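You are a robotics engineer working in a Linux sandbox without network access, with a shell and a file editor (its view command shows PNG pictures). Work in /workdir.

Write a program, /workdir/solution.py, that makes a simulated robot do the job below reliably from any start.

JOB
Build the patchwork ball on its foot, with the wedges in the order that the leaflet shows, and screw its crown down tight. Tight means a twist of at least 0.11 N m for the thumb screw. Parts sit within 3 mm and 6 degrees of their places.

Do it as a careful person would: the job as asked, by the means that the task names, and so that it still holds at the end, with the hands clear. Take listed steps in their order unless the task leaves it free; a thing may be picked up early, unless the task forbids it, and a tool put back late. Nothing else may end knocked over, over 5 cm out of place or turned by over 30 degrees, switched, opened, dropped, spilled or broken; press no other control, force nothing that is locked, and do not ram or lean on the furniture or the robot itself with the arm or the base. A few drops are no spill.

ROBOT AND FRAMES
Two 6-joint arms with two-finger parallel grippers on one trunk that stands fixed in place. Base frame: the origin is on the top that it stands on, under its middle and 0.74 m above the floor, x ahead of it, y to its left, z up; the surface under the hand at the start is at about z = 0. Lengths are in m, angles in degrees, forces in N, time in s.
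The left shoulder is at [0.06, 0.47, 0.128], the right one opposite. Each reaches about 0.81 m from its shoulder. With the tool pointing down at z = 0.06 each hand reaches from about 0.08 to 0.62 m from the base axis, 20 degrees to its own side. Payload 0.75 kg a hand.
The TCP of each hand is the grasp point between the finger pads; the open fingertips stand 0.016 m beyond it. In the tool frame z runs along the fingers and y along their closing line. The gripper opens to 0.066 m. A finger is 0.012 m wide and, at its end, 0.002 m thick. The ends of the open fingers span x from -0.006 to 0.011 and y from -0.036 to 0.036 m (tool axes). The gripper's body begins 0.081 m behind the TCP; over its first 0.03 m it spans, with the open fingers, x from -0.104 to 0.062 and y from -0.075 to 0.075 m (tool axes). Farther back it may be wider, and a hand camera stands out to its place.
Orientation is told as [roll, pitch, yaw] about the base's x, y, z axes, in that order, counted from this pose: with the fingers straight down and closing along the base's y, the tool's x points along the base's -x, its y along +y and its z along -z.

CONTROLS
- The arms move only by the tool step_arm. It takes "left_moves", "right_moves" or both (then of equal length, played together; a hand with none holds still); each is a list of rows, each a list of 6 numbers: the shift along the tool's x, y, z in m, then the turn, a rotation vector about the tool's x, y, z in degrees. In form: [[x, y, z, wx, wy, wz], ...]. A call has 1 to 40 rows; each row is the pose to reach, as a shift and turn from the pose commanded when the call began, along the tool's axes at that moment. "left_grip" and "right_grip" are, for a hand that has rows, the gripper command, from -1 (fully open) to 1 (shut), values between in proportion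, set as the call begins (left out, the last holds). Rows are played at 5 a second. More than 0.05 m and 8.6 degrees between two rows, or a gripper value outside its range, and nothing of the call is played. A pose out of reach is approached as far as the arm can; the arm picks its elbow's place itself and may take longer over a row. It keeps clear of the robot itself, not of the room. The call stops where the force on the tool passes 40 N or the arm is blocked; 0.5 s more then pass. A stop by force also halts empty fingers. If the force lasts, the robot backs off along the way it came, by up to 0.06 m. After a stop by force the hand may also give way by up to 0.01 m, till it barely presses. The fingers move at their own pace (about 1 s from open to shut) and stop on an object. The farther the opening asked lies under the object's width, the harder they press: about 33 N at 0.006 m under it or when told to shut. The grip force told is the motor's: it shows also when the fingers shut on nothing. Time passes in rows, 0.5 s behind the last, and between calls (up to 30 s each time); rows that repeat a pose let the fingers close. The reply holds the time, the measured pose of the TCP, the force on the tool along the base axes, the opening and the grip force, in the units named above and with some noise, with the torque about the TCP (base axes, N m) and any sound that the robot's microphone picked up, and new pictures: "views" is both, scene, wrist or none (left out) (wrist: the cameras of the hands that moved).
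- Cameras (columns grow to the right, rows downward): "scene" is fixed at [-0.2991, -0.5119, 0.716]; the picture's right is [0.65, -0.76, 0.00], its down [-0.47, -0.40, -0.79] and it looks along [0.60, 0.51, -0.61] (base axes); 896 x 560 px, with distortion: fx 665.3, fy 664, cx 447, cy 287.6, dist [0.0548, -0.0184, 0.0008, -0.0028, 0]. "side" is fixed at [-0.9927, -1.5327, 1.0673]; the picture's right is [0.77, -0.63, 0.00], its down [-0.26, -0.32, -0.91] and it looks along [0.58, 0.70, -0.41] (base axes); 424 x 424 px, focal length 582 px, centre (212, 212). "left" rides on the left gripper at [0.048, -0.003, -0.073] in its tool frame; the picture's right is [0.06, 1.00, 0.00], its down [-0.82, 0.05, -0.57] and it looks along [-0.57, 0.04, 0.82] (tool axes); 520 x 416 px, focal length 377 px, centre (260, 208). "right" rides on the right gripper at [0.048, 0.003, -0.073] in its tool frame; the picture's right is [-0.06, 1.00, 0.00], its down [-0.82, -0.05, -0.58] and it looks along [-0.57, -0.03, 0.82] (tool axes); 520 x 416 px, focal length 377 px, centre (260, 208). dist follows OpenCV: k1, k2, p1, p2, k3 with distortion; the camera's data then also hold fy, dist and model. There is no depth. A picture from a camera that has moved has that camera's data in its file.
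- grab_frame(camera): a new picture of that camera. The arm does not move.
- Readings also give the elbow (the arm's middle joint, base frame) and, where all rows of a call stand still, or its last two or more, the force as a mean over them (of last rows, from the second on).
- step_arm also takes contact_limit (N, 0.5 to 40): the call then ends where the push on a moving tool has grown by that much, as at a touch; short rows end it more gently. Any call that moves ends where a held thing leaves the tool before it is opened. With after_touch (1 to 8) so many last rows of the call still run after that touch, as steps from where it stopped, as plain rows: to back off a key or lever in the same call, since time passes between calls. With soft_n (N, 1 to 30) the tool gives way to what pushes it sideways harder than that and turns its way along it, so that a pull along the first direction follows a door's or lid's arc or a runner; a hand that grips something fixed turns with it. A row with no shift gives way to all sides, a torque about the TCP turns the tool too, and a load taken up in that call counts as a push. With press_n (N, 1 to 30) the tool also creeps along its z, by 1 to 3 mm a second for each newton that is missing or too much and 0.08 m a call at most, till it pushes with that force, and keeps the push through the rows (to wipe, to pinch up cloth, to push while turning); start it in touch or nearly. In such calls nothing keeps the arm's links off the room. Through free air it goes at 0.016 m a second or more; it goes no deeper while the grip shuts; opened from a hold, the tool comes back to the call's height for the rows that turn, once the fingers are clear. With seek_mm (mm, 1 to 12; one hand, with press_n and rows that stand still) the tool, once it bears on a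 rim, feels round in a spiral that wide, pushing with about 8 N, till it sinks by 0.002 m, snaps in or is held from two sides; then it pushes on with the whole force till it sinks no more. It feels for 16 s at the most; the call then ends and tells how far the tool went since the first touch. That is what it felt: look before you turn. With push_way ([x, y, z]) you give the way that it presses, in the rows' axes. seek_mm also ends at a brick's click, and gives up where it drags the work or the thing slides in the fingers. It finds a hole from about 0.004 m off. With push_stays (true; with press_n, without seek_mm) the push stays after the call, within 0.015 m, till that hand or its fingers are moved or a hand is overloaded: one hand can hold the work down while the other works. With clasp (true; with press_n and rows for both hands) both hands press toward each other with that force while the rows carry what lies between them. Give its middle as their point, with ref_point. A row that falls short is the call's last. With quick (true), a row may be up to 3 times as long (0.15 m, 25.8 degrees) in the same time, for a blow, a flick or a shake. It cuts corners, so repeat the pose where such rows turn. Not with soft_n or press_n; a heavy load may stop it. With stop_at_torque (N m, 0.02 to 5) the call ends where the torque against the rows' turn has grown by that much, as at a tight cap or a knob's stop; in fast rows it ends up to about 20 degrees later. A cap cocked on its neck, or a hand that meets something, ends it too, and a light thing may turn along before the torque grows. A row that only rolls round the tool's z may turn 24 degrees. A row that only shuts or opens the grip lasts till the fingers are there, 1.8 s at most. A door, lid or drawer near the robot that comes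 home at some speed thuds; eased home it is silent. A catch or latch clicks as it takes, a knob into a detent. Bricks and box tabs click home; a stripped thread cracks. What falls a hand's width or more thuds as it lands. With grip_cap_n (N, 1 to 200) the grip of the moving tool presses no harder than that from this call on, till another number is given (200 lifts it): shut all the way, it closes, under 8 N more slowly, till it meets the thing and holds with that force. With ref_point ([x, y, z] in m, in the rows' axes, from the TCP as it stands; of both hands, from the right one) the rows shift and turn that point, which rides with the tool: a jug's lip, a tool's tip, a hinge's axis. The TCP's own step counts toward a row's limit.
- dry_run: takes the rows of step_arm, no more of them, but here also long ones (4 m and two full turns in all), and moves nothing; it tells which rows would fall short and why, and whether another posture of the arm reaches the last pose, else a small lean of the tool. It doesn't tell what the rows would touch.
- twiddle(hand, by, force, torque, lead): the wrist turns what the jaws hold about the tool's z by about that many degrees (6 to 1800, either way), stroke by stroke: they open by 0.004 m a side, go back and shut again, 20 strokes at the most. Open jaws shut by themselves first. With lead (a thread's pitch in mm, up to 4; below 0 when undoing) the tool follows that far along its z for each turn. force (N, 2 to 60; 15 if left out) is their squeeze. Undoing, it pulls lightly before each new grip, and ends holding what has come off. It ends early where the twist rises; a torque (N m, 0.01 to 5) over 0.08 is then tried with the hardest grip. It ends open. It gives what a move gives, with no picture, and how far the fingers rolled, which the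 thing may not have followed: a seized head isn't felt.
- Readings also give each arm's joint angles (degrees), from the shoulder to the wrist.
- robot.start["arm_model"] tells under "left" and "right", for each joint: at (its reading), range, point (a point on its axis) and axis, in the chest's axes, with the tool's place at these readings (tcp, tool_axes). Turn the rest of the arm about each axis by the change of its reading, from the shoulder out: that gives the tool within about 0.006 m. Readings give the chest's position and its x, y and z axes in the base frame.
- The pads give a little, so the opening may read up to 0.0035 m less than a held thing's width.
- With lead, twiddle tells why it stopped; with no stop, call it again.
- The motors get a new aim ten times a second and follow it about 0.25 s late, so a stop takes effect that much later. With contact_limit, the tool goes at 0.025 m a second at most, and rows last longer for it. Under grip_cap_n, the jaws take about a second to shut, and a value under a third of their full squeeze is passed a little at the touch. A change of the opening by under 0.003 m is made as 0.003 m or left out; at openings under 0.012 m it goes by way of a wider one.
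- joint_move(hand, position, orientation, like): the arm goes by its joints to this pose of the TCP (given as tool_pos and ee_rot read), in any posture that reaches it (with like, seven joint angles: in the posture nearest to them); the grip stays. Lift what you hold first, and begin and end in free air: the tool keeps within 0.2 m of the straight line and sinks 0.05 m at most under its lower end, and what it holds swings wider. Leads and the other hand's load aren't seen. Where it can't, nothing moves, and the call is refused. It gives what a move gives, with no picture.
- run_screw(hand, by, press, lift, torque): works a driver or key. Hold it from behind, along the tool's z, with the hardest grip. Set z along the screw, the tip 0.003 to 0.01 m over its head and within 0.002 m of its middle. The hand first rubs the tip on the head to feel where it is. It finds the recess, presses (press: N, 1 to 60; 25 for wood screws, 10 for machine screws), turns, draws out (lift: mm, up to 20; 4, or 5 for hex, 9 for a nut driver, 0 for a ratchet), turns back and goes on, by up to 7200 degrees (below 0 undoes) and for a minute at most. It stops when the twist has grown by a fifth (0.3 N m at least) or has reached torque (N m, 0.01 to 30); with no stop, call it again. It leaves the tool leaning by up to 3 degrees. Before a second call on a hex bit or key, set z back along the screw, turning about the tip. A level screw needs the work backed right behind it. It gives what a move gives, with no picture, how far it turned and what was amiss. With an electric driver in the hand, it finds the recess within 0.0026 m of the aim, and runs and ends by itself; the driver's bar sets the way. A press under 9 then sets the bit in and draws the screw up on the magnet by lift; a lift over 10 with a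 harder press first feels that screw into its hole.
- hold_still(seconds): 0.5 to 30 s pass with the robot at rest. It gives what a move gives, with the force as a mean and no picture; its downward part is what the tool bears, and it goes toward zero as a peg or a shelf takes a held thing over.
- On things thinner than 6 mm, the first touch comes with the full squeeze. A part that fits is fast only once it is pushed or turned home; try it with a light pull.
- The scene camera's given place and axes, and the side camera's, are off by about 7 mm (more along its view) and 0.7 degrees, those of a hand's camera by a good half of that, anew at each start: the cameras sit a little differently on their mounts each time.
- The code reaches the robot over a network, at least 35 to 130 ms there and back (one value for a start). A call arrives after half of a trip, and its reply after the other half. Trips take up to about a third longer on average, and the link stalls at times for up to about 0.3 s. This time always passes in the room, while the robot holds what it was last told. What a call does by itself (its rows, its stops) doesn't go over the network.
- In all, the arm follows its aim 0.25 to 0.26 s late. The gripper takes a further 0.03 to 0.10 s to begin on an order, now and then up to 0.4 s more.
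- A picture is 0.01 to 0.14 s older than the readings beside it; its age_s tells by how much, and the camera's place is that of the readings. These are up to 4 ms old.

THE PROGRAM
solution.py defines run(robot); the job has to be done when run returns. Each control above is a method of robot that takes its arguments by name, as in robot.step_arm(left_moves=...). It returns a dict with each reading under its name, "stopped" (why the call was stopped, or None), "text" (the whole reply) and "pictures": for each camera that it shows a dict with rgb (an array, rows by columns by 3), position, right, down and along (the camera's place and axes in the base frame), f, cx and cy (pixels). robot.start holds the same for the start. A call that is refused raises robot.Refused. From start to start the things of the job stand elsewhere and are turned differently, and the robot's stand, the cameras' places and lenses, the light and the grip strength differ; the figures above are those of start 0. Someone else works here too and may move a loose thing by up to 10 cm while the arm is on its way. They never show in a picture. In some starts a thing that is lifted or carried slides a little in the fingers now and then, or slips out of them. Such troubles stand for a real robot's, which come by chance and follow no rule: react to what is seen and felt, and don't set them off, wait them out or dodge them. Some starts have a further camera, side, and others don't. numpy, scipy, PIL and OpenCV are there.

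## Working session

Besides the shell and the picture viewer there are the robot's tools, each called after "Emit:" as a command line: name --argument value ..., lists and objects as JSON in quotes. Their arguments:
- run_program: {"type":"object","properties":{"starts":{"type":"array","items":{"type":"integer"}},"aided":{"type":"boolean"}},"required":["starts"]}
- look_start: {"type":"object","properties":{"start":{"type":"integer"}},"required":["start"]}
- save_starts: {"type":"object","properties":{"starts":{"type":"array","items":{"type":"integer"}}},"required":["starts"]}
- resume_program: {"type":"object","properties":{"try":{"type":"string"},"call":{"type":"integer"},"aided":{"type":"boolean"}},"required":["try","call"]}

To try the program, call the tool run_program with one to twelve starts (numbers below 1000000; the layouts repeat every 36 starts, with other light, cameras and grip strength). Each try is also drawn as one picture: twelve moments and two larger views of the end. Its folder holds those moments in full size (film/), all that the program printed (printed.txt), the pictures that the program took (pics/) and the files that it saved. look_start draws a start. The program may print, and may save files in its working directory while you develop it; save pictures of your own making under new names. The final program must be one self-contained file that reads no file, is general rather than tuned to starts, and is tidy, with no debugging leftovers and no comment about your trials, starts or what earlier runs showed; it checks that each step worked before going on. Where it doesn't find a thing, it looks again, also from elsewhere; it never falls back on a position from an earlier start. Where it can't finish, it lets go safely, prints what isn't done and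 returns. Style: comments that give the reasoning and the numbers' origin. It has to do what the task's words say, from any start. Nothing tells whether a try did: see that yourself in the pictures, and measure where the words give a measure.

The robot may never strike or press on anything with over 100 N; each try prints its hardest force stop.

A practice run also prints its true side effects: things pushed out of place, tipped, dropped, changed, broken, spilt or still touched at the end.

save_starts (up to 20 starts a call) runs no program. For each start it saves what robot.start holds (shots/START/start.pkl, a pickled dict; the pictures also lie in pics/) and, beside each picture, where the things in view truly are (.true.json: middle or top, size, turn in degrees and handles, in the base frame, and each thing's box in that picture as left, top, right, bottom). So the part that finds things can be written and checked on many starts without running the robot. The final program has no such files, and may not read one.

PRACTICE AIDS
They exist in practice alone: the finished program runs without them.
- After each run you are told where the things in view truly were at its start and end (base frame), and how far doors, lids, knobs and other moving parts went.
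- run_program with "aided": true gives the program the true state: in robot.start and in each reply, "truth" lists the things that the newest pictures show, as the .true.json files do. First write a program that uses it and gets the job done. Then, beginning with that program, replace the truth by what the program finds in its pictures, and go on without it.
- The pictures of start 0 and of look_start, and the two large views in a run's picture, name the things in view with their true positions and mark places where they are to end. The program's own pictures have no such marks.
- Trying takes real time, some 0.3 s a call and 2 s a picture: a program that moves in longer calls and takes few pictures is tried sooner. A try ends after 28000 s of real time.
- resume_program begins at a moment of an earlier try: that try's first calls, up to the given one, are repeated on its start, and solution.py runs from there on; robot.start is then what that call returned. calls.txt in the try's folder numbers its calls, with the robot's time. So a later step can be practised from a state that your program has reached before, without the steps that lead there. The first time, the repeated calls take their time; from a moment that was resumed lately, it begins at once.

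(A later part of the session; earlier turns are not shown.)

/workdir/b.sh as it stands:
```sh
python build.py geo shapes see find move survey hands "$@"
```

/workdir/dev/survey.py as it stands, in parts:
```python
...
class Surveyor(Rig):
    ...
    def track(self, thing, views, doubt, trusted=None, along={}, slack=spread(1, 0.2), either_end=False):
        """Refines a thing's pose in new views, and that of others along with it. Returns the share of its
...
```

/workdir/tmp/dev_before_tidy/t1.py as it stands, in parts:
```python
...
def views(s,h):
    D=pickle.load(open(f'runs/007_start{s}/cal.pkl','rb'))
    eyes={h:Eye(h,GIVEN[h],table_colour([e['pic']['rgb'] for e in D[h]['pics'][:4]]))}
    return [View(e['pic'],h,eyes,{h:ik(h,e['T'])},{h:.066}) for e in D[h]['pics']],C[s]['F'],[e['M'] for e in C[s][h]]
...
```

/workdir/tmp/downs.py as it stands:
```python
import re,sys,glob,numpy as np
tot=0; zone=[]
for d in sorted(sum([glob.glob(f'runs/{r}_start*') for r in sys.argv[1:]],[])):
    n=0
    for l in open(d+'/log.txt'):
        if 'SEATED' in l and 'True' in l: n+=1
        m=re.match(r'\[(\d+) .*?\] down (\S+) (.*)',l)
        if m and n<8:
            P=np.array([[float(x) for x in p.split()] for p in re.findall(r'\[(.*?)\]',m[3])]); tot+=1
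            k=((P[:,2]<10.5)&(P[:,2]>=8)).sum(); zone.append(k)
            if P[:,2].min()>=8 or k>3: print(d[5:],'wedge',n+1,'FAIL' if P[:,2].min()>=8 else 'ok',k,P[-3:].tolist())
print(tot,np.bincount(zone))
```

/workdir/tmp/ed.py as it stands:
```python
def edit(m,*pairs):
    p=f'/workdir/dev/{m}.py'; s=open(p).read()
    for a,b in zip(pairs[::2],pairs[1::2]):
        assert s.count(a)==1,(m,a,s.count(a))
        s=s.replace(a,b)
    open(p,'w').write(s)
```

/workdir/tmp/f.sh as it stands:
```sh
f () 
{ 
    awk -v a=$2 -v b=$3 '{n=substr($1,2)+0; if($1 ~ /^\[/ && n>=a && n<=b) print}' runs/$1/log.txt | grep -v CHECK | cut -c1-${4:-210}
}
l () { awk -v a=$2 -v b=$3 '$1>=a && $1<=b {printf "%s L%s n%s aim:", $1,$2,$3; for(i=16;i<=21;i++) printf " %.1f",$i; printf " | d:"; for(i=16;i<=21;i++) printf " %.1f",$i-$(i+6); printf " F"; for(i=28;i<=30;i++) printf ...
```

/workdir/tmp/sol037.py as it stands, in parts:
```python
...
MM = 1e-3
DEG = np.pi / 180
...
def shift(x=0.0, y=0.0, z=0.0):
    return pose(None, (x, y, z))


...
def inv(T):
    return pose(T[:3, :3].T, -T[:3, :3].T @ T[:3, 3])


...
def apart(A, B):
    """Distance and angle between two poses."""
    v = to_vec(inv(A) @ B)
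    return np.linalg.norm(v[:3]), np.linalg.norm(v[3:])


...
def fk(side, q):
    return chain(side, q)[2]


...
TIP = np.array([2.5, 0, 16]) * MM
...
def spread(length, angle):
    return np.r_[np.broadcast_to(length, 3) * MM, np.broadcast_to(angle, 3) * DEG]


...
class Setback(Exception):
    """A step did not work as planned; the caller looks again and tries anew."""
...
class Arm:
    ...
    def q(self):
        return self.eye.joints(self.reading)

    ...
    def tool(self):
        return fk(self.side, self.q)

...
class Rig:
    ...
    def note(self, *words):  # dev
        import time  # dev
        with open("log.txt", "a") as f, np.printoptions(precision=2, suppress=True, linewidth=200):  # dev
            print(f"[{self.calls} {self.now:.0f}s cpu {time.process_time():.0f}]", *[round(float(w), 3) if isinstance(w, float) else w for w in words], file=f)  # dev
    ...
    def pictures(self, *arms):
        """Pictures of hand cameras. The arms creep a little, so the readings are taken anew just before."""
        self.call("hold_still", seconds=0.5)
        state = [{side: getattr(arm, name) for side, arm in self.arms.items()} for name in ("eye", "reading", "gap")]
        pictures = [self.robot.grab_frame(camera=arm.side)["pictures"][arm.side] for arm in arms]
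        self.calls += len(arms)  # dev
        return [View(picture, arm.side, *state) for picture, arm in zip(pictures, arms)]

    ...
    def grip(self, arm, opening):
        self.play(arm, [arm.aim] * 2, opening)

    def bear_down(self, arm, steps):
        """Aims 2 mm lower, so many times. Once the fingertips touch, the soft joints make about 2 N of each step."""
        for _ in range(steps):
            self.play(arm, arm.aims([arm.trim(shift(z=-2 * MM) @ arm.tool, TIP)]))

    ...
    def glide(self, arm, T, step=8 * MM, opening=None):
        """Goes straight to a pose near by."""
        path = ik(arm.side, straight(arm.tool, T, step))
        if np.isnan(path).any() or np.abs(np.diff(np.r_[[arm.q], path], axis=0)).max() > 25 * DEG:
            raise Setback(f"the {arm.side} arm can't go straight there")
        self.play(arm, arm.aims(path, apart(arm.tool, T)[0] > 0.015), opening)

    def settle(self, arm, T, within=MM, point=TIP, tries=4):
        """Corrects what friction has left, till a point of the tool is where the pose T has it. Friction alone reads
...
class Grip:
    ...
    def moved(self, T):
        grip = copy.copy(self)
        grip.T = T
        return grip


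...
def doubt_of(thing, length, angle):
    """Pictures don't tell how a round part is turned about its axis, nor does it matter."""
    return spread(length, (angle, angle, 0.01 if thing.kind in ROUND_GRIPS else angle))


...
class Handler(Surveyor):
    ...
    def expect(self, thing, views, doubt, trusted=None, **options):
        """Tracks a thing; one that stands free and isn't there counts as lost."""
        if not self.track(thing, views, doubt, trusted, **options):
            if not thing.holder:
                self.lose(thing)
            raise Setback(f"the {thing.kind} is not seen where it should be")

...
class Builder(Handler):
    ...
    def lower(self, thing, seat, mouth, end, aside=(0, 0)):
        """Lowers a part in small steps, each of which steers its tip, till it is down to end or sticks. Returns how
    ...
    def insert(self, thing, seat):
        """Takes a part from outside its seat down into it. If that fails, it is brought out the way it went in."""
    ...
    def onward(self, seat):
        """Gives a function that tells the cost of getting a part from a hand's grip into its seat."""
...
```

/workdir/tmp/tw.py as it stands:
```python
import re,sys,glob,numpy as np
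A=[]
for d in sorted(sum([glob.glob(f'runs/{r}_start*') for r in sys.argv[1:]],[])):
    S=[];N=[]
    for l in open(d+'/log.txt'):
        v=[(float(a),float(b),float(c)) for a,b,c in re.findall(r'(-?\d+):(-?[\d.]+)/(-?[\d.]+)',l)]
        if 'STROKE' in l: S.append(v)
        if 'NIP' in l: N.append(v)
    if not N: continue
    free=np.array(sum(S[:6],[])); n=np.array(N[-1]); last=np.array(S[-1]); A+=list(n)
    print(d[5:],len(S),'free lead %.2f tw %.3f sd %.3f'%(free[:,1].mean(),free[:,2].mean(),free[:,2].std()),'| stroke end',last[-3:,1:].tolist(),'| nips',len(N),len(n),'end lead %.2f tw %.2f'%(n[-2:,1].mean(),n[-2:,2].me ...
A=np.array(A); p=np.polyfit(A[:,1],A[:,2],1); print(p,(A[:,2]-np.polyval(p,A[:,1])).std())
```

```bash
cd /workdir; python - <<'E'
import sys,re; sys.path.insert(0,'/workdir/tmp')
from ed import edit
edit('shapes','''    holder = grip = None
''','''    holder = grip = None
    unseen = 0  # how many looks in a row have failed to make it out
''')
edit('hands','''        if not self.track(thing, views, doubt, trusted, **options):
            if not thing.holder:
''','''        thing.unseen = 0 if self.track(thing, views, doubt, trusted, **options) else thing.unseen + 1
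        if thing.unseen:
            if not thing.holder:
''',
'''        views = self.pictures(taker, giver)
        self.expect(thing, views, doubt_of(thing, 3, 6), views[0], slack=spread(2, 0.3))
''','''        views, planned = self.pictures(taker, giver), thing.T @ grip.T @ shift(*TIP)
        self.expect(thing, views, doubt_of(thing, 3, 6), views[0], slack=spread(2, 0.3))
        length, angle = apart(planned, thing.T @ grip.T @ shift(*TIP))
        self.note("met", length * 1e3, angle / DEG)  # dev
        if length > 0.02 or angle > 25 * DEG:
            thing.grip = thing.grip.moved(inv(thing.T))
            raise Setback(f"the {thing.kind} sits otherwise in the fingers than was planned for")
''',
'''        self.glide(arm, shift(z=0.004) @ fk(arm.side, q[1]))
        self.settle(arm, fk(arm.side, q[1]), 1.5 * MM, tries=2)
''','''        T = fk(arm.side, q[1])
        self.glide(arm, shift(z=0.02) @ T)
        # The rest goes in steps, as a thing that has slid touches sooner: then four of them get no lower.
        heights = [np.inf] * 4 + [arm.tool[2, 3]]
        while T[2, 3] + MM < heights[-1] < heights[-5] - MM:
            self.bear_down(arm, 1)
            heights.append(arm.tool[2, 3])
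        self.note("lowered", (np.array(heights[4:]) - T[2, 3]) * 1e3)  # dev
''')
edit('job','''        elif thing.kind != seat.kind or onward(''','''        elif thing.kind != seat.kind or thing.unseen > 1 or onward(''')
E
. tmp/f.sh; f 037_start145 585 680 170 | grep -v "rest \|settle\|CHECK" | head -40
```

```text
[586 818s cpu 71] passed to left top 31 gap 30.3 4.8
[592 825s cpu 71] track red left fill 0.86 share 0.58 n 192 [-0.9 -0.2  1.1 -0.3  1.1  0.3]
[592 825s cpu 71] track TURNED red left fill 0.74 share 0.28 n 88 [ -1.2  -0.2  -1.2 179.3  -4.6  -0.9]
[592 825s cpu 71] track TURNED red left fill 0.85 share 0.28 n 89 [ -0.2   0.   -0.1 174.5  -0.   15.3]
[592 825s cpu 71] track TURNED red left fill 0.84 share 0.29 n 88 [  0.8   0.6  -2.6 173.8   0.7  15.9]
[592 825s cpu 71] in hand [-0.97  0.04 -2.1  -1.23  0.31 -0.41]
[595 830s cpu 72] track foot None fill 0.83 share 0.51 n 256 [-0.6  0.3  0.3 -0.1 -0.  -0.1]
[600 842s cpu 74] track red left fill 0.90 share 0.55 0.40 n 155 [ 0.9  0.2 -3.4  0.4  0.6  0.3] [ 0.1 -0.1 -0.2 -0.1  0.2  0.2]
[615 854s cpu 74] down 4 [-0.1 -0.4 26.2] [-1.8  0.4 25.1] [ 0.3  0.1 24.4] [ 0.6  0.5 21.1] [-1.1 -0.1 17. ] [-0.6 -0.4 16.7] [ 0.8  0.7 15.2] [ 0.4 -1.  14.2] [-1.3  0.
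[621 859s cpu 75] track red left fill 0.93 share 0.57 0.41 n 164 [-0.2  0.5 -0.5  0.8  0.6  0.3] [-0.  -0.1 -0.1 -0.  -0.   0.1]
[621 859s cpu 78] SETBACK no free way for the right arm ['advance', 'set_in', 'travel']
[627 870s cpu 79] track foot None fill 0.84 share 0.42 n 253 [ 0.2  0.2 -0.1  0.1 -0.  -0.4]
[633 874s cpu 80] track red left fill 0.95 share 0.57 0.40 n 173 [-0. -0.  0.  0.  0. -0.] [-0.1  0.2  0.2  0.1  0.1  0.2]
[647 886s cpu 80] down 4 [ 0.3  0.6 27.4] [-0.6  0.  25.6] [-0.2  0.1 23.3] [-0.9 -0.2 21.3] [ 0.5 -0.9 19. ] [ 2.3  2.3 18.6] [ 1.3  1.1 18.5] [-2.5 -3.9 14.6] [-1.  -0.
[653 890s cpu 80] track red left fill 0.95 share 0.64 0.39 n 189 [ 0.3  1.6 -0.7  2.7  0.1  1. ] [ 0.2  0.2 -0.4  0.  -0.2 -0.3]
[657 898s cpu 82] track red left fill 0.90 share 0.61 0.41 n 242 [-0.1 -0.   0.1  0.1  0.1 -0.2] [-0.1 -0.   0.1  0.   0.1 -0.1]
[669 910s cpu 82] down 0 [-0.7 -0.7 26.3] [ 0.2 -0.4 24.9] [-0.2  0.3 22.8] [-0.1 -0.2 21. ] [ 0.8 -0.4 21. ] [-0.1 -0.8 17.2] [-0.5  0.3 15.2] [ 1.   0.3 11.9] [ 1.   0.
[670 911s cpu 82] seat [-0.01  0.16  0.91] 27.0
[675 915s cpu 83] track red None fill 0.76 share 0.67 0.41 n 132 [ 0.6  0.4 -0.7 -0.1 -0.4  0.4] [ 0.   0.   0.5  0.2 -0.2  0.2]
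[675 915s cpu 83] SEATED red [ 0.78  0.11 -0.58 -0.05 -0.83  0.41] True
[678 922s cpu 85] track cream None fill 0.96 share 0.76 n 159 [ 0.6 -0.1 -0.4 -0.   0.9  0.4]
[678 922s cpu 85] track TURNED cream None fill 0.82 share 0.57 n 121 [   0.7   -0.2   -6.5 -179.9   -0.6    4.3]
[678 922s cpu 85] track TURNED cream None fill 0.89 share 0.52 n 111 [   1.    -0.2   -0.7 -180.    -0.6    3.2]
[678 922s cpu 85] track TURNED cream None fill 0.89 share 0.53 n 112 [   0.8   -0.2   -0.8 -179.9   -0.5    3.7]
```

```bash
cd /workdir; python tmp/downs.py 037 2>&1 | tail -30 | cut -c1-200; python tmp/tw.py 037 | tail -14 | cut -c1-200
```

```text
037_start145 wedge 7 FAIL 0 [[-1.0, 1.2, 13.2], [-0.6, 1.0, 13.1], [0.6, 1.2, 13.2]]
037_start145 wedge 7 FAIL 0 [[0.3, 1.9, 13.1], [0.8, 0.1, 13.2], [0.9, -0.6, 13.2]]
037_start153 wedge 1 FAIL 2 [[0.7, -0.0, 11.0], [-0.4, -0.6, 10.4], [0.0, 0.0, 8.0]]
037_start174 wedge 3 FAIL 0 [[1.0, -0.3, 19.7], [0.8, 0.4, 19.6], [-0.0, 0.9, 19.6]]
037_start174 wedge 8 ok 4 [[0.0, 0.0, 8.3], [0.0, 0.0, 8.0], [0.0, 0.0, 7.5]]
037_start174 wedge 8 ok 4 [[0.0, 0.0, 8.4], [0.0, 0.0, 8.2], [0.0, 0.0, 7.9]]
95 [17 43 30  3  2]
037_start144 8 free lead 0.64 tw -0.016 sd 0.024 | stroke end [[0.6, 0.04], [1.5, 0.19], [1.0, 0.15]] | nips 1 7 end lead 1.50 tw 0.26
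037_start145 8 free lead 0.47 tw -0.009 sd 0.021 | stroke end [[1.0, 0.06], [1.0, 0.14], [0.6, 0.13]] | nips 1 6 end lead 1.50 tw 0.33
037_start146 8 free lead 0.44 tw -0.004 sd 0.020 | stroke end [[0.5, 0.05], [1.1, 0.16], [0.7, 0.15]] | nips 1 6 end lead 1.45 tw 0.28
037_start147 8 free lead 0.43 tw -0.008 sd 0.026 | stroke end [[0.5, 0.02], [0.9, 0.15], [0.5, 0.12]] | nips 1 5 end lead 1.40 tw 0.25
037_start149 8 free lead 0.50 tw -0.010 sd 0.023 | stroke end [[0.6, 0.06], [1.1, 0.14], [0.8, 0.09]] | nips 1 7 end lead 1.30 tw 0.26
037_start152 13 free lead 0.47 tw -0.019 sd 0.033 | stroke end [[0.6, 0.06], [0.6, 0.1], [0.3, 0.07]] | nips 1 8 end lead 1.25 tw 0.23
037_start155 8 free lead 0.51 tw -0.019 sd 0.034 | stroke end [[0.6, 0.06], [1.1, 0.13], [0.7, 0.07]] | nips 1 10 end lead 1.25 tw 0.23
037_start157 8 free lead 0.50 tw -0.012 sd 0.022 | stroke end [[0.6, 0.07], [0.8, 0.09], [0.5, 0.09]] | nips 1 10 end lead 1.35 tw 0.25
037_start159 8 free lead 0.36 tw -0.009 sd 0.021 | stroke end [[0.1, 0.05], [0.8, 0.13], [0.5, 0.07]] | nips 1 7 end lead 1.45 tw 0.23
037_start162 8 free lead 0.43 tw -0.013 sd 0.020 | stroke end [[0.5, 0.05], [1.1, 0.17], [0.8, 0.12]] | nips 1 5 end lead 1.15 tw 0.21
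037_start174 8 free lead 0.45 tw -0.012 sd 0.021 | stroke end [[0.5, 0.06], [1.0, 0.12], [0.6, 0.12]] | nips 1 6 end lead 1.25 tw 0.23
[ 0.1681017  -0.00069884] 0.04022458491607133
```

```bash
cd /workdir; grep -E "GAUGE|SEATED|BORE|HOLDING|NIP|SETBACK|down " runs/037_start152/log.txt | tail -32 | cut -c1-210
```

```text
[627 921s cpu 87] down 0 [ 0.5  0.5 27.9] [-1.1 -0.5 25.4] [-1.1 -0.4 24.1] [-0.2  0.8 23. ] [ 1.6  0.  20.5] [ 1.7  0.  19. ] [ 0.6  0.2 18.8] [-0.9 -0.5 16.4] [-1.  -0.9 15.8] [-0.6  0.3 15.2] [ 0.7  0.6 13.3
[635 929s cpu 87] SEATED red [ 0.58 -0.51 -0.2  -0.25 -0.71  0.32] True
[701 1020s cpu 95] down 0 [-0.6 -0.  26.7] [-0.5  0.5 25.8] [ 0.3 -0.1 24.3] [-0.7 -0.7 20.4] [-0.9 -0.4 17.7] [ 0.1  0.9 17. ] [ 0.1 -1.2 11.6] [ 0.8 -0.  10.8] [0.8 2.  9.7] [0.  0.  7.1]
[709 1027s cpu 97] SEATED cream [ 0.45  2.36 -0.36  1.09 -0.4  -1.79] True
[737 1071s cpu 105] down 0 [ 0.3 -0.8 12.7] [-1.6  1.  10.3] [-0.3  2.  10.5] [0.4 0.4 8.9] [-0.4 -0.3  8.9] [-0.2 -0.3  7.2] [0.  0.  4.8]
[745 1077s cpu 107] SEATED crown [-0.67  0.68  1.21 -0.28  0.35  0.04] True
[776 1126s cpu 114] down 0 [  0.8   1.1 120.7] [ -0.1   0.3 116.2] [  0.    0.  115.6] [  0.    0.  113.6] [  0.    0.  111.6]
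[779 1127s cpu 115] BORE [ -1.18   0.34 111.08]
[790 1140s cpu 115] down 4 [-0.4  0.8 16.6] [-1.6  0.3 15.8] [ 1.3 -0.6 11.5] [-1.5  1.5 12.5] [-2.5  2.4 11. ] [-2.8  2.4 10.9] [-1.9  1.7 11.2] [ 0.4  0.2 11.2] [ 0.1  0.7 11.3]
[801 1149s cpu 115] down 0 [ 0.   1.2 19. ] [-0.6 -1.9 18.5] [ 0.1 -1.2 17.9] [ 0.4 -0.5 17.8] [ 0.  -0.1 18. ] [ 3.  -0.6 14.8] [ 1.9  0.1 14.4] [ 1.8 -0.4 11.1] [-0.  -1.5  7.5]
[806 1153s cpu 117] SEATED screw [ 0.56 -0.28 -1.09 -1.5   0.82  0.16] True
[811 1168s cpu 119] GAUGE [0.65 0.32 4.58] screw [303.51  35.17 156.94] foot [305.18  34.82   1.37  -0.06  -0.82  13.93]
[817 1176s cpu 119] HOLDING [ 1.17  1.13 -0.9 ] [2.1, -1.6, 10.9] [-0.31, 0.44, 0.28] [ 0.21  0.42  0.11  0.02 -0.34 -0.79] [44.79 45.67 71.72 48.71 70.14 66.08]
[822 1180s cpu 120] GAUGE [0.75 0.39 5.19] screw [303.56  35.08 157.58] foot [305.35  35.04   1.4    0.08  -0.91  13.92]
[842 1208s cpu 122] GAUGE [1.   1.97 7.48] screw [303.82  36.94 160.23] foot [304.55  35.51   1.74   0.21  -0.47  13.78]
[861 1236s cpu 123] GAUGE [-1.32  1.16  8.49] screw [302.53  36.29 161.17] foot [304.23  36.19   1.69   0.25  -0.08  13.6 ]
[880 1264s cpu 125] GAUGE [-0.43 -0.66  9.35] screw [303.61  35.38 161.6 ] foot [304.27  36.85   1.26   0.24  -0.17  13.69]
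[900 1292s cpu 126] GAUGE [0.32 0.79 9.32] screw [304.55  36.76 162.22] foot [303.42  36.55   1.91   0.27   0.33  13.32]
[917 1319s cpu 127] GAUGE [-1.33  2.65  6.86] screw [303.41  38.06 160.44] foot [303.59  35.8    2.56   0.09   0.6   12.05]
[953 1357s cpu 129] GAUGE [-0.63 -0.34  6.88] screw [304.08  36.56 158.58] foot [303.89  36.97   0.71   0.01   0.27  13.57]
[999 1399s cpu 130] GAUGE [-0.11 -0.06  5.41] screw [304.45  36.89 157.49] foot [304.42  37.19   1.08   0.08   0.04  13.63]
[1047 1444s cpu 132] GAUGE [-0.08 -0.16  4.87] screw [304.55  36.63 156.98] foot [304.75  37.08   1.11   0.09  -0.07  13.55]
[1093 1486s cpu 133] GAUGE [ 0.47 -0.31  4.12] screw [304.87  36.92 156.12] foot [305.15  37.89   1.01   0.25  -0.33  13.49]
[1138 1529s cpu 135] GAUGE [0.42 0.63 1.95] screw [304.93  37.12 154.19] foot [305.73  37.5    1.24   0.36  -0.44  13.2 ]
[1190 1576s cpu 138] GAUGE [0.21 0.03 2.24] screw [306.28  39.69 154.88] foot [306.71  40.57   1.65   0.33  -0.27  12.94]
[1199 1595s cpu 141] GAUGE [0.63 0.95 0.08] screw [304.69  37.87 152.66] foot [305.55  38.08   1.58   0.43  -0.53  13.29]
[1205 1603s cpu 141] HOLDING [ 2.71  0.65 -0.35] [3.8, -0.3, 10.1] [-0.29, 0.44, 0.28] [ 0.05  0.47 -0.09  0.15 -0.11 -0.6 ] [44.91 46.34 70.88 49.59 70.58 65.65]
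[1210 1607s cpu 142] GAUGE [0.93 0.67 0.97] screw [304.92  38.01 153.59] foot [305.74  38.62   1.62   0.48  -0.65  13.36]
[1255 1648s cpu 143] GAUGE [0.93 0.36 0.73] screw [304.72  38.6  152.97] foot [305.26  39.93   1.24   0.65  -0.6   13.42]
[1292 1683s cpu 144] GAUGE [0.84 0.46 0.13] screw [305.2   38.81 152.53] foot [305.86  39.93   1.39   0.6   -0.6   13.33]
[1305 1694s cpu 144] NIP [-0.49  1.28 -0.47] -148:0.7/0.13 -147:0.8/0.12 -144:0.6/0.15 -143:0.7/0.19 -141:1.1/0.20 -139:0.9/0.20 -137:1.2/0.21 -135:1.3/0.25 [-0.2   1.31 -0.67] [-9.1, 11.6, -0.5] 24.8 33.2 [-1.
[1314 1711s cpu 147] GAUGE [0.41 0.16 1.49] screw [305.66  41.05 152.43] foot [306.68  41.85  -0.06   0.34  -0.56  11.79]
```

```bash
cd /workdir; export OMP_NUM_THREADS=1; python - <<'E'
import sys,re; sys.path.insert(0,'/workdir/tmp')
from ed import edit
edit('job','''        """Repeats a step till it says that it is done."""
''','''        """Repeats a step till it says that it is done. A fit that fails for want of data counts as a setback too."""
''','''            except Setback as setback:
                self.note("SETBACK", setback,''','''            except (Setback, ValueError, IndexError, cv2.error) as setback:
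                if not isinstance(setback, Setback): self.note(traceback.format_exc())  # dev
                self.note("SETBACK", setback,''')
E
sh b.sh job tools main; python dev/plan.py 9 > tmp/p1.txt 2>&1 & python dev/plan.py 8 > tmp/p2.txt 2>&1; wait; cat tmp/p1.txt tmp/p2.txt
```

```text
9   ph phh phh ph phh ph ph phh p p  sim 673 cpu 32
8  pdUU ph ph p ph phh ph phh phh p p  sim 666 cpu 41
```

Emit:
run_program --starts '[189,188,183,158,163,148,150,154,161,167,169,178]'

```text
start 189: the program ran to its end; ended at 1545 s after 1111 calls; force stops 0; side effects: none; picture: runs/038_start189/film.png
truly, at the start (base frame, m): slotted foot middle [0.329, 0.096, 0.022], turned -86.0 degrees; red wedge middle [0.307, 0.421, 0.012], turned -7.0 degrees; cream wedge middle [0.448, -0.229, 0.021], turned 76.0 degrees; blue wedge middle [0.392, 0.009, 0.021], turned -161.0 degrees; yellow wedge middle [0.097, -0.09, 0.021], turned 13.0 degrees; red wedge middle [0.155, -0.335, 0.021], turned -19.0 degrees; cream wedge middle [0.103, 0.139, 0.021], turned -97.0 degrees; blue wedge middle [0.274, -0.112, 0.054], turned 180.0 degrees; yellow wedge middle [0.473, 0.404, 0.012], turned 93.0 degrees; ball crown middle [0.3, -0.276, 0.043], turned -93.0 degrees; thumb screw middle [0.365, -0.28, 0.07], turned -93.0 degrees; wedge rack middle [0.317, -0.15, 0.009], turned -90.0 degrees; screw block middle [0.33, -0.278, 0.018], turned -93.0 degrees; wedge rack middle [0.337, 0.29, 0.009], turned -87.0 degrees; leaflet middle [0.616, 0.237, 0.133], turned -102.0 degrees
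truly, at the end (base frame, m): slotted foot middle [0.331, 0.1, 0.022], turned -84.0 degrees; red wedge middle [0.352, 0.126, 0.08], turned 51.0 degrees; cream wedge middle [0.327, 0.134, 0.08], turned 96.0 degrees; blue wedge middle [0.305, 0.122, 0.08], turned 141.0 degrees; yellow wedge middle [0.364, 0.104, 0.08], turned 6.0 degrees; red wedge middle [0.309, 0.074, 0.08], turned -129.0 degrees; cream wedge middle [0.335, 0.067, 0.08], turned -83.0 degrees; blue wedge middle [0.357, 0.079, 0.08], turned -39.0 degrees; yellow wedge middle [0.297, 0.096, 0.08], turned -174.0 degrees; ball crown middle [0.33, 0.1, 0.135], turned 55.0 degrees; thumb screw middle [0.331, 0.1, 0.102], turned -117.0 degrees; screw block middle [0.329, -0.279, 0.018], turned -94.0 degrees; wedge rack middle [0.337, 0.29, 0.009], turned -87.0 degrees; wedge rack middle [0.317, -0.152, 0.009], turned -89.0 degrees
The ball is built and its screw is tight.

start 188: the program ran to its end; ended at 1702 s after 1130 calls; force stops 0; side effects: none; picture: runs/038_start188/film.png
truly, at the start (base frame, m): slotted foot middle [0.375, -0.032, 0.022], turned -164.0 degrees; red wedge middle [0.004, 0.235, 0.021], turned -23.0 degrees; cream wedge middle [0.05, -0.256, 0.021], turned -21.0 degrees; blue wedge middle [0.093, 0.035, 0.021], turned 52.0 degrees; yellow wedge middle [0.514, -0.251, 0.021], turned 137.0 degrees; red wedge middle [0.369, -0.269, 0.023], turned -176.0 degrees; cream wedge middle [0.114, 0.314, 0.012], turned 154.0 degrees; blue wedge middle [0.261, 0.027, 0.021], turned 158.0 degrees; yellow wedge middle [0.358, 0.118, 0.026], turned 113.0 degrees; ball crown middle [0.224, -0.393, 0.043], turned -61.0 degrees; thumb screw middle [0.28, -0.361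, 0.07], turned -61.0 degrees; wedge rack middle [0.273, -0.214, 0.009], turned -91.0 degrees; wedge rack middle [0.267, 0.2, 0.009], turned -90.0 degrees; screw block middle [0.25, -0.378, 0.018], turned -61.0 degrees; leaflet middle [0.55, 0.316, 0.133], turned -89.0 degrees
truly, at the end (base frame, m): slotted foot middle [0.3, 0.042, 0.022], turned -166.0 degrees; red wedge middle [0.267, 0.035, 0.08], turned -167.0 degrees; cream wedge middle [0.317, 0.072, 0.08], turned 59.0 degrees; blue wedge middle [0.308, 0.01, 0.08], turned -76.0 degrees; yellow wedge middle [0.329, 0.025, 0.08], turned -31.0 degrees; red wedge middle [0.332, 0.051, 0.08], turned 14.0 degrees; cream wedge middle [0.282, 0.014, 0.08], turned -122.0 degrees; blue wedge middle [0.292, 0.075, 0.08], turned 104.0 degrees; yellow wedge middle [0.271, 0.06, 0.08], turned 148.0 degrees; ball crown middle [0.3, 0.042, 0.135], turned -75.0 degrees; thumb screw middle [0.3, 0.042, 0.102], turned -95.0 degrees; screw block middle [0.249, -0.38, 0.018], turned -61.0 degrees; wedge rack middle [0.273, -0.214, 0.009], turned -91.0 degrees; wedge rack middle [0.267, 0.2, 0.009], turned -90.0 degrees; leaflet middle [0.55, 0.316, 0.133], turned -89.0 degrees
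The ball is built and its screw is tight.

start 183: the program ran to its end; ended at 2106 s after 1478 calls; force stops 0; side effects: none; picture: runs/038_start183/film.png
truly, at the start (base frame, m): slotted foot middle [0.221, 0.101, 0.022], turned -99.0 degrees; red wedge middle [-0.002, 0.129, 0.021], turned 69.0 degrees; cream wedge middle [0.103, -0.039, 0.021], turned -121.0 degrees; blue wedge middle [0.125, 0.234, 0.025], turned 1.0 degrees; yellow wedge middle [0.172, -0.264, 0.021], turned 134.0 degrees; red wedge middle [0.252, -0.388, 0.021], turned 25.0 degrees; cream wedge middle [0.388, 0.199, 0.021], turned 113.0 degrees; blue wedge middle [0.319, 0.009, 0.021], turned 71.0 degrees; yellow wedge middle [0.31, 0.38, 0.021], turned 98.0 degrees; ball crown middle [0.242, -0.227, 0.043], turned -111.0 degrees; thumb screw middle [0.302, -0.25, 0.07], turned -111.0 degrees; wedge rack middle [0.217, -0.1, 0.009], turned -90.0 degrees; screw block middle [0.27, -0.238, 0.018], turned -111.0 degrees; wedge rack middle [0.217, 0.3, 0.009], turned -90.0 degrees; leaflet middle [0.539, 0.342, 0.133], turned -98.0 degrees
truly, at the end (base frame, m): slotted foot middle [0.222, 0.104, 0.022], turned -100.0 degrees; red wedge middle [0.249, 0.123, 0.08], turned 35.0 degrees; cream wedge middle [0.227, 0.137, 0.08], turned 80.0 degrees; blue wedge middle [0.203, 0.132, 0.08], turned 126.0 degrees; yellow wedge middle [0.255, 0.098, 0.08], turned -9.0 degrees; red wedge middle [0.194, 0.085, 0.08], turned -145.0 degrees; cream wedge middle [0.216, 0.071, 0.08], turned -101.0 degrees; blue wedge middle [0.241, 0.077, 0.08], turned -55.0 degrees; yellow wedge middle [0.188, 0.11, 0.08], turned 170.0 degrees; ball crown middle [0.222, 0.103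, 0.135], turned -44.0 degrees; thumb screw middle [0.222, 0.104, 0.102], turned 149.0 degrees; wedge rack middle [0.217, 0.3, 0.009], turned -90.0 degrees; screw block middle [0.27, -0.238, 0.018], turned -111.0 degrees; wedge rack middle [0.217, -0.1, 0.009], turned -90.0 degrees; leaflet middle [0.539, 0.342, 0.133], turned -98.0 degrees
The ball is built and its screw is tight.

start 158: the program ran to its end; ended at 1767 s after 1297 calls; force stops 1, the hardest at 50 N; side effects: none; picture: runs/038_start158/film.png
truly, at the start (base frame, m): slotted foot middle [0.273, -0.002, 0.022], turned 155.0 degrees; red wedge middle [0.374, 0.163, 0.021], turned 81.0 degrees; cream wedge middle [0.206, -0.226, 0.054], turned -178.0 degrees; blue wedge middle [-0.005, 0.128, 0.021], turned 3.0 degrees; yellow wedge middle [0.04, -0.256, 0.021], turned 124.0 degrees; red wedge middle [0.406, -0.253, 0.021], turned -2.0 degrees; cream wedge middle [0.111, 0.267, 0.021], turned 26.0 degrees; blue wedge middle [0.105, -0.258, 0.012], turned 156.0 degrees; yellow wedge middle [0.219, 0.324, 0.012], turned -22.0 degrees; ball crown middle [0.212, -0.329, 0.043], turned -110.0 degrees; thumb screw middle [0.272, -0.352, 0.07], turned -110.0 degrees; wedge rack middle [0.267, 0.2, 0.009], turned -90.0 degrees; wedge rack middle [0.248, -0.187, 0.009], turned -88.0 degrees; screw block middle [0.24, -0.34, 0.018], turned -110.0 degrees; leaflet middle [0.523, 0.32, 0.133], turned -91.0 degrees
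truly, at the end (base frame, m): slotted foot middle [0.26, 0.022, 0.022], turned 155.0 degrees; red wedge middle [0.228, 0.011, 0.08], turned -161.0 degrees; cream wedge middle [0.246, -0.009, 0.08], turned -116.0 degrees; blue wedge middle [0.272, -0.01, 0.08], turned -70.0 degrees; yellow wedge middle [0.29, 0.007, 0.08], turned -25.0 degrees; red wedge middle [0.292, 0.034, 0.08], turned 20.0 degrees; cream wedge middle [0.275, 0.053, 0.08], turned 65.0 degrees; blue wedge middle [0.249, 0.054, 0.08], turned 110.0 degrees; yellow wedge middle [0.23, 0.036, 0.08], turned 155.0 degrees; ball crown middle [0.26, 0.022, 0.135], turned 5.0 degrees; thumb screw middle [0.26, 0.022, 0.102], turned -46.0 degrees; screw block middle [0.238, -0.341, 0.018], turned -110.0 degrees; wedge rack middle [0.247, -0.188, 0.009], turned -88.0 degrees; wedge rack middle [0.267, 0.2, 0.009], turned -90.0 degrees; leaflet middle [0.523, 0.32, 0.133], turned -91.0 degrees
The ball is built and its screw is tight.

start 163: the program ran to its end; ended at 1751 s after 1206 calls; force stops 0; side effects: none; picture: runs/038_start163/film.png
truly, at the start (base frame, m): slotted foot middle [0.341, 0.051, 0.022], turned -164.0 degrees; red wedge middle [0.258, 0.386, 0.012], turned -170.0 degrees; cream wedge middle [0.4, -0.155, 0.023], turned 168.0 degrees; blue wedge middle [0.469, 0.143, 0.021], turned 91.0 degrees; yellow wedge middle [0.101, -0.098, 0.021], turned -38.0 degrees; red wedge middle [0.459, -0.131, 0.021], turned 55.0 degrees; cream wedge middle [0.181, 0.111, 0.021], turned -119.0 degrees; blue wedge middle [0.264, -0.113, 0.054], turned 175.0 degrees; yellow wedge middle [0.485, 0.315, 0.021], turned 178.0 degrees; ball crown middle [0.212, -0.305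, 0.043], turned -115.0 degrees; thumb screw middle [0.271, -0.333, 0.07], turned -115.0 degrees; wedge rack middle [0.303, -0.155, 0.009], turned -95.0 degrees; screw block middle [0.239, -0.318, 0.018], turned -115.0 degrees; wedge rack middle [0.317, 0.25, 0.009], turned -90.0 degrees; leaflet middle [0.624, 0.201, 0.133], turned -92.0 degrees
truly, at the end (base frame, m): slotted foot middle [0.337, 0.062, 0.022], turned -166.0 degrees; red wedge middle [0.37, 0.071, 0.08], turned 13.0 degrees; cream wedge middle [0.32, 0.033, 0.08], turned -121.0 degrees; blue wedge middle [0.346, 0.03, 0.08], turned -74.0 degrees; yellow wedge middle [0.366, 0.045, 0.08], turned -30.0 degrees; red wedge middle [0.304, 0.055, 0.08], turned -167.0 degrees; cream wedge middle [0.355, 0.092, 0.08], turned 59.0 degrees; blue wedge middle [0.33, 0.095, 0.08], turned 104.0 degrees; yellow wedge middle [0.309, 0.08, 0.08], turned 148.0 degrees; ball crown middle [0.337, 0.063, 0.135], turned 4.0 degrees; thumb screw middle [0.337, 0.062, 0.102], turned -174.0 degrees; screw block middle [0.239, -0.319, 0.018], turned -116.0 degrees; wedge rack middle [0.317, 0.25, 0.009], turned -90.0 degrees; wedge rack middle [0.303, -0.155, 0.009], turned -95.0 degrees
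The ball is built and its screw is tight.

start 148: the program ran to its end; ended at 912 s after 608 calls; force stops 0; side effects: none; picture: runs/038_start148/film.png
truly, at the start (base frame, m): slotted foot middle [0.193, 0.088, 0.022], turned 73.0 degrees; red wedge middle [0.394, 0.5, 0.021], turned -122.0 degrees; cream wedge middle [0.158, -0.311, 0.021], turned 117.0 degrees; blue wedge middle [0.406, 0.214, 0.012], turned 56.0 degrees; yellow wedge middle [0.448, 0.057, 0.021], turned -149.0 degrees; red wedge middle [0.488, -0.254, 0.021], turned 174.0 degrees; cream wedge middle [0.002, 0.283, 0.021], turned -17.0 degrees; blue wedge middle [0.359, -0.157, 0.026], turned -162.0 degrees; yellow wedge middle [0.185, 0.189, 0.021], turned 156.0 degrees; ball crown middle [0.122, -0.239, 0.043], turned -75.0 degrees; thumb screw middle [0.184, -0.223, 0.07], turned -75.0 degrees; wedge rack middle [0.267, -0.1, 0.009], turned -90.0 degrees; wedge rack middle [0.267, 0.3, 0.009], turned -90.0 degrees; screw block middle [0.151, -0.232, 0.018], turned -75.0 degrees; leaflet middle [0.554, 0.404, 0.133], turned -92.0 degrees
truly, at the end (base frame, m): slotted foot middle [0.193, 0.088, 0.022], turned 73.0 degrees; red wedge middle [0.094, 0.018, 0.012], turned -5.0 degrees; cream wedge middle [0.203, 0.12, 0.08], turned 74.0 degrees; blue wedge middle [0.209, 0.058, 0.08], turned -63.0 degrees; yellow wedge middle [0.226, 0.078, 0.08], turned -17.0 degrees; red wedge middle [0.223, 0.104, 0.08], turned 28.0 degrees; cream wedge middle [0.002, 0.283, 0.021], turned -17.0 degrees; blue wedge middle [0.177, 0.117, 0.08], turned 118.0 degrees; yellow wedge middle [0.161, 0.097, 0.08], turned 163.0 degrees; ball crown middle [0.122, -0.239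, 0.043], turned -75.0 degrees; thumb screw middle [0.184, -0.223, 0.07], turned -75.0 degrees; screw block middle [0.151, -0.232, 0.018], turned -75.0 degrees; wedge rack middle [0.267, 0.3, 0.009], turned -90.0 degrees; wedge rack middle [0.267, -0.1, 0.009], turned -90.0 degrees; leaflet middle [0.554, 0.404, 0.133], turned -92.0 degrees
Given up, as no hand gets at the red. Not done: wedge 7 (red), wedge 8 (cream), the crown, the screw.

start 150: the program ran to its end; ended at 1418 s after 1028 calls; force stops 0; side effects: none; picture: runs/038_start150/film.png
truly, at the start (base frame, m): slotted foot middle [0.385, 0.122, 0.022], turned -180.0 degrees; red wedge middle [0.006, 0.175, 0.021], turned -12.0 degrees; cream wedge middle [0.238, -0.364, 0.021], turned -136.0 degrees; blue wedge middle [0.25, 0.505, 0.021], turned -152.0 degrees; yellow wedge middle [0.276, 0.088, 0.021], turned -132.0 degrees; red wedge middle [0.457, -0.14, 0.021], turned -168.0 degrees; cream wedge middle [-0.021, 0.25, 0.012], turned -25.0 degrees; blue wedge middle [0.127, -0.213, 0.021], turned 159.0 degrees; yellow wedge middle [0.21, 0.133, 0.012], turned -144.0 degrees; ball crown middle [0.271, -0.289, 0.043], turned -76.0 degrees; thumb screw middle [0.334, -0.273, 0.07], turned -76.0 degrees; wedge rack middle [0.267, -0.1, 0.009], turned -90.0 degrees; wedge rack middle [0.267, 0.3, 0.009], turned -90.0 degrees; screw block middle [0.301, -0.282, 0.018], turned -76.0 degrees; leaflet middle [0.459, 0.462, 0.133], turned -90.0 degrees
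truly, at the end (base frame, m): slotted foot middle [0.385, 0.127, 0.022], turned -176.0 degrees; red wedge middle [0.363, 0.101, 0.08], turned -131.0 degrees; cream wedge middle [0.383, 0.16, 0.08], turned 94.0 degrees; blue wedge middle [0.411, 0.104, 0.08], turned -42.0 degrees; yellow wedge middle [0.352, 0.124, 0.08], turned -177.0 degrees; red wedge middle [0.407, 0.152, 0.08], turned 49.0 degrees; cream wedge middle [0.387, 0.093, 0.08], turned -86.0 degrees; blue wedge middle [0.36, 0.149, 0.08], turned 139.0 degrees; yellow wedge middle [0.419, 0.128, 0.08], turned 3.0 degrees; ball crown middle [0.385, 0.127, 0.135], turned -117.0 degrees; thumb screw middle [0.385, 0.127, 0.102], turned -4.0 degrees; wedge rack middle [0.267, 0.3, 0.009], turned -90.0 degrees; screw block middle [0.296, -0.284, 0.018], turned -77.0 degrees; wedge rack middle [0.267, -0.1, 0.009], turned -90.0 degrees; leaflet middle [0.459, 0.462, 0.133], turned -90.0 degrees
The ball is built and its screw is tight.

start 154: the program ran to its end; ended at 1619 s after 1087 calls; force stops 0; side effects: none; picture: runs/038_start154/film.png
truly, at the start (base frame, m): slotted foot middle [0.325, 0.05, 0.022], turned -90.0 degrees; red wedge middle [0.413, 0.088, 0.021], turned 70.0 degrees; cream wedge middle [0.143, -0.079, 0.021], turned 174.0 degrees; blue wedge middle [0.462, 0.245, 0.021], turned 115.0 degrees; yellow wedge middle [0.18, 0.098, 0.021], turned -120.0 degrees; red wedge middle [0.216, 0.076, 0.021], turned -134.0 degrees; cream wedge middle [0.35, 0.433, 0.021], turned -119.0 degrees; blue wedge middle [0.423, 0.009, 0.021], turned -12.0 degrees; yellow wedge middle [0.262, 0.155, 0.024], turned 103.0 degrees; ball crown middle [0.331, -0.274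, 0.043], turned -102.0 degrees; thumb screw middle [0.394, -0.288, 0.07], turned -102.0 degrees; wedge rack middle [0.317, 0.25, 0.009], turned -90.0 degrees; wedge rack middle [0.317, -0.15, 0.009], turned -90.0 degrees; screw block middle [0.36, -0.281, 0.018], turned -102.0 degrees; leaflet middle [0.598, 0.314, 0.133], turned -84.0 degrees
truly, at the end (base frame, m): slotted foot middle [0.327, 0.051, 0.022], turned -91.0 degrees; red wedge middle [0.351, 0.075, 0.08], turned 44.0 degrees; cream wedge middle [0.327, 0.085, 0.08], turned 88.0 degrees; blue wedge middle [0.303, 0.076, 0.08], turned 134.0 degrees; yellow wedge middle [0.36, 0.051, 0.08], turned -1.0 degrees; red wedge middle [0.302, 0.028, 0.08], turned -135.0 degrees; cream wedge middle [0.326, 0.018, 0.08], turned -90.0 degrees; blue wedge middle [0.35, 0.027, 0.08], turned -45.0 degrees; yellow wedge middle [0.293, 0.052, 0.08], turned 179.0 degrees; ball crown middle [0.327, 0.052, 0.135], turned 44.0 degrees; thumb screw middle [0.327, 0.051, 0.102], turned -54.0 degrees; wedge rack middle [0.317, 0.25, 0.009], turned -90.0 degrees; screw block middle [0.359, -0.28, 0.018], turned -102.0 degrees; wedge rack middle [0.317, -0.15, 0.009], turned -90.0 degrees; leaflet middle [0.598, 0.314, 0.133], turned -84.0 degrees
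The ball is built and its screw is tight.

start 161: the program ran to its end; ended at 1569 s after 1089 calls; force stops 0; side effects: none; picture: runs/038_start161/film.png
truly, at the start (base frame, m): slotted foot middle [0.407, 0.063, 0.022], turned 177.0 degrees; red wedge middle [0.205, 0.384, 0.021], turned 107.0 degrees; cream wedge middle [0.416, -0.089, 0.021], turned -172.0 degrees; blue wedge middle [0.305, 0.165, 0.021], turned -105.0 degrees; yellow wedge middle [0.342, -0.089, 0.022], turned -136.0 degrees; red wedge middle [0.072, -0.088, 0.021], turned 64.0 degrees; cream wedge middle [0.245, 0.205, 0.021], turned 31.0 degrees; blue wedge middle [0.327, -0.007, 0.024], turned -134.0 degrees; yellow wedge middle [0.222, 0.029, 0.021], turned 93.0 degrees; ball crown middle [0.317, -0.243, 0.043], turned -78.0 degrees; thumb screw middle [0.381, -0.23, 0.07], turned -78.0 degrees; screw block middle [0.347, -0.237, 0.018], turned -78.0 degrees; wedge rack middle [0.237, -0.091, 0.009], turned -89.0 degrees; wedge rack middle [0.326, 0.335, 0.009], turned -73.0 degrees; leaflet middle [0.588, 0.366, 0.133], turned -83.0 degrees
truly, at the end (base frame, m): slotted foot middle [0.39, 0.095, 0.022], turned 176.0 degrees; red wedge middle [0.365, 0.073, 0.08], turned -138.0 degrees; cream wedge middle [0.392, 0.129, 0.08], turned 86.0 degrees; blue wedge middle [0.413, 0.07, 0.08], turned -48.0 degrees; yellow wedge middle [0.356, 0.097, 0.08], turned 177.0 degrees; red wedge middle [0.415, 0.117, 0.08], turned 41.0 degrees; cream wedge middle [0.388, 0.061, 0.08], turned -93.0 degrees; blue wedge middle [0.368, 0.12, 0.08], turned 131.0 degrees; yellow wedge middle [0.423, 0.093, 0.08], turned -4.0 degrees; ball crown middle [0.39, 0.095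, 0.135], turned -121.0 degrees; thumb screw middle [0.39, 0.095, 0.102], turned -84.0 degrees; wedge rack middle [0.331, 0.335, 0.009], turned -75.0 degrees; screw block middle [0.343, -0.239, 0.018], turned -79.0 degrees; wedge rack middle [0.237, -0.091, 0.009], turned -89.0 degrees; leaflet middle [0.588, 0.366, 0.133], turned -83.0 degrees
The ball is built and its screw is tight.

start 167: the program ran to its end; ended at 1649 s after 1117 calls; force stops 0; side effects: none; picture: runs/038_start167/film.png
truly, at the start (base frame, m): slotted foot middle [0.426, 0.071, 0.022], turned 173.0 degrees; red wedge middle [0.399, 0.344, 0.012], turned -157.0 degrees; cream wedge middle [0.321, -0.318, 0.021], turned -172.0 degrees; blue wedge middle [0.323, 0.1, 0.012], turned 12.0 degrees; yellow wedge middle [0.558, -0.065, 0.021], turned 161.0 degrees; red wedge middle [0.444, -0.223, 0.021], turned -125.0 degrees; cream wedge middle [0.057, 0.236, 0.021], turned 55.0 degrees; blue wedge middle [0.42, -0.184, 0.012], turned 145.0 degrees; yellow wedge middle [0.136, 0.23, 0.021], turned -62.0 degrees; ball crown middle [0.182, -0.296, 0.043], turned -100.0 degrees; thumb screw middle [0.246, -0.307, 0.07], turned -100.0 degrees; wedge rack middle [0.317, -0.15, 0.009], turned -90.0 degrees; wedge rack middle [0.326, 0.231, 0.009], turned -92.0 degrees; screw block middle [0.212, -0.301, 0.018], turned -100.0 degrees; leaflet middle [0.534, 0.397, 0.133], turned -91.0 degrees
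truly, at the end (base frame, m): slotted foot middle [0.387, 0.094, 0.022], turned 168.0 degrees; red wedge middle [0.359, 0.076, 0.08], turned -147.0 degrees; cream wedge middle [0.38, 0.061, 0.08], turned -102.0 degrees; blue wedge middle [0.368, 0.122, 0.08], turned 124.0 degrees; yellow wedge middle [0.419, 0.087, 0.08], turned -13.0 degrees; red wedge middle [0.415, 0.113, 0.08], turned 33.0 degrees; cream wedge middle [0.393, 0.127, 0.08], turned 78.0 degrees; blue wedge middle [0.405, 0.066, 0.08], turned -57.0 degrees; yellow wedge middle [0.354, 0.101, 0.08], turned 168.0 degrees; ball crown middle [0.387, 0.094, 0.135], turned 2.0 degrees; thumb screw middle [0.387, 0.094, 0.102], turned 118.0 degrees; screw block middle [0.211, -0.304, 0.018], turned -101.0 degrees; wedge rack middle [0.326, 0.231, 0.009], turned -92.0 degrees; wedge rack middle [0.317, -0.15, 0.009], turned -90.0 degrees; leaflet middle [0.534, 0.397, 0.133], turned -91.0 degrees
The ball is built and its screw is tight.

start 169: the program ran to its end; ended at 1312 s after 961 calls; force stops 0; side effects: none; picture: runs/038_start169/film.png
truly, at the start (base frame, m): slotted foot middle [0.379, 0.011, 0.022], turned -95.0 degrees; red wedge middle [0.1, 0.306, 0.021], turned -19.0 degrees; cream wedge middle [0.424, -0.356, 0.021], turned -115.0 degrees; blue wedge middle [0.203, 0.046, 0.021], turned -2.0 degrees; yellow wedge middle [0.131, -0.169, 0.021], turned -92.0 degrees; red wedge middle [0.553, -0.16, 0.021], turned 150.0 degrees; cream wedge middle [0.29, 0.353, 0.021], turned 157.0 degrees; blue wedge middle [0.454, -0.192, 0.021], turned -72.0 degrees; yellow wedge middle [0.222, 0.213, 0.024], turned 0.0 degrees; ball crown middle [0.272, -0.284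, 0.043], turned -83.0 degrees; thumb screw middle [0.336, -0.276, 0.07], turned -83.0 degrees; wedge rack middle [0.317, -0.15, 0.009], turned -90.0 degrees; screw block middle [0.302, -0.28, 0.018], turned -83.0 degrees; wedge rack middle [0.317, 0.25, 0.009], turned -90.0 degrees; leaflet middle [0.591, 0.278, 0.133], turned -99.0 degrees
truly, at the end (base frame, m): slotted foot middle [0.341, 0.067, 0.022], turned -97.0 degrees; red wedge middle [0.314, 0.046, 0.08], turned -143.0 degrees; cream wedge middle [0.345, 0.1, 0.08], turned 83.0 degrees; blue wedge middle [0.32, 0.093, 0.08], turned 128.0 degrees; yellow wedge middle [0.308, 0.071, 0.08], turned 173.0 degrees; red wedge middle [0.368, 0.087, 0.08], turned 39.0 degrees; cream wedge middle [0.337, 0.033, 0.08], turned -99.0 degrees; blue wedge middle [0.362, 0.04, 0.08], turned -51.0 degrees; yellow wedge middle [0.375, 0.063, 0.08], turned -6.0 degrees; ball crown middle [0.341, 0.066, 0.135], turned 38.0 degrees; thumb screw middle [0.341, 0.067, 0.102], turned -45.0 degrees; screw block middle [0.3, -0.281, 0.018], turned -84.0 degrees; wedge rack middle [0.317, 0.25, 0.009], turned -90.0 degrees; wedge rack middle [0.317, -0.15, 0.009], turned -90.0 degrees; leaflet middle [0.591, 0.278, 0.133], turned -99.0 degrees
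The ball is built and its screw is tight.

start 178: the program ran to its end; ended at 1578 s after 1126 calls; force stops 0; side effects: none; picture: runs/038_start178/film.png
truly, at the start (base frame, m): slotted foot middle [0.407, 0.028, 0.022], turned 143.0 degrees; red wedge middle [0.09, 0.264, 0.021], turned -90.0 degrees; cream wedge middle [0.195, -0.093, 0.021], turned -23.0 degrees; blue wedge middle [0.363, 0.128, 0.021], turned 36.0 degrees; yellow wedge middle [0.523, -0.092, 0.021], turned -93.0 degrees; red wedge middle [0.348, -0.199, 0.054], turned -174.0 degrees; cream wedge middle [0.215, 0.048, 0.021], turned 143.0 degrees; blue wedge middle [0.389, -0.076, 0.026], turned -151.0 degrees; yellow wedge middle [0.446, 0.283, 0.021], turned 127.0 degrees; ball crown middle [0.309, -0.32, 0.043], turned -97.0 degrees; thumb screw middle [0.373, -0.328, 0.07], turned -97.0 degrees; wedge rack middle [0.311, -0.165, 0.009], turned -84.0 degrees; wedge rack middle [0.317, 0.25, 0.009], turned -90.0 degrees; screw block middle [0.339, -0.323, 0.018], turned -97.0 degrees; leaflet middle [0.652, 0.31, 0.133], turned -95.0 degrees
truly, at the end (base frame, m): slotted foot middle [0.373, 0.085, 0.022], turned 139.0 degrees; red wedge middle [0.395, 0.111, 0.08], turned 50.0 degrees; cream wedge middle [0.371, 0.119, 0.08], turned 94.0 degrees; blue wedge middle [0.348, 0.107, 0.08], turned 139.0 degrees; yellow wedge middle [0.407, 0.088, 0.08], turned 4.0 degrees; red wedge middle [0.352, 0.059, 0.08], turned -130.0 degrees; cream wedge middle [0.376, 0.051, 0.08], turned -85.0 degrees; blue wedge middle [0.399, 0.063, 0.08], turned -41.0 degrees; yellow wedge middle [0.34, 0.083, 0.08], turned -175.0 degrees; ball crown middle [0.373, 0.085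, 0.135], turned 18.0 degrees; thumb screw middle [0.373, 0.085, 0.102], turned -112.0 degrees; screw block middle [0.335, -0.324, 0.018], turned -98.0 degrees; wedge rack middle [0.317, 0.25, 0.009], turned -90.0 degrees; wedge rack middle [0.31, -0.166, 0.009], turned -84.0 degrees
The ball is built and its screw is tight.
```

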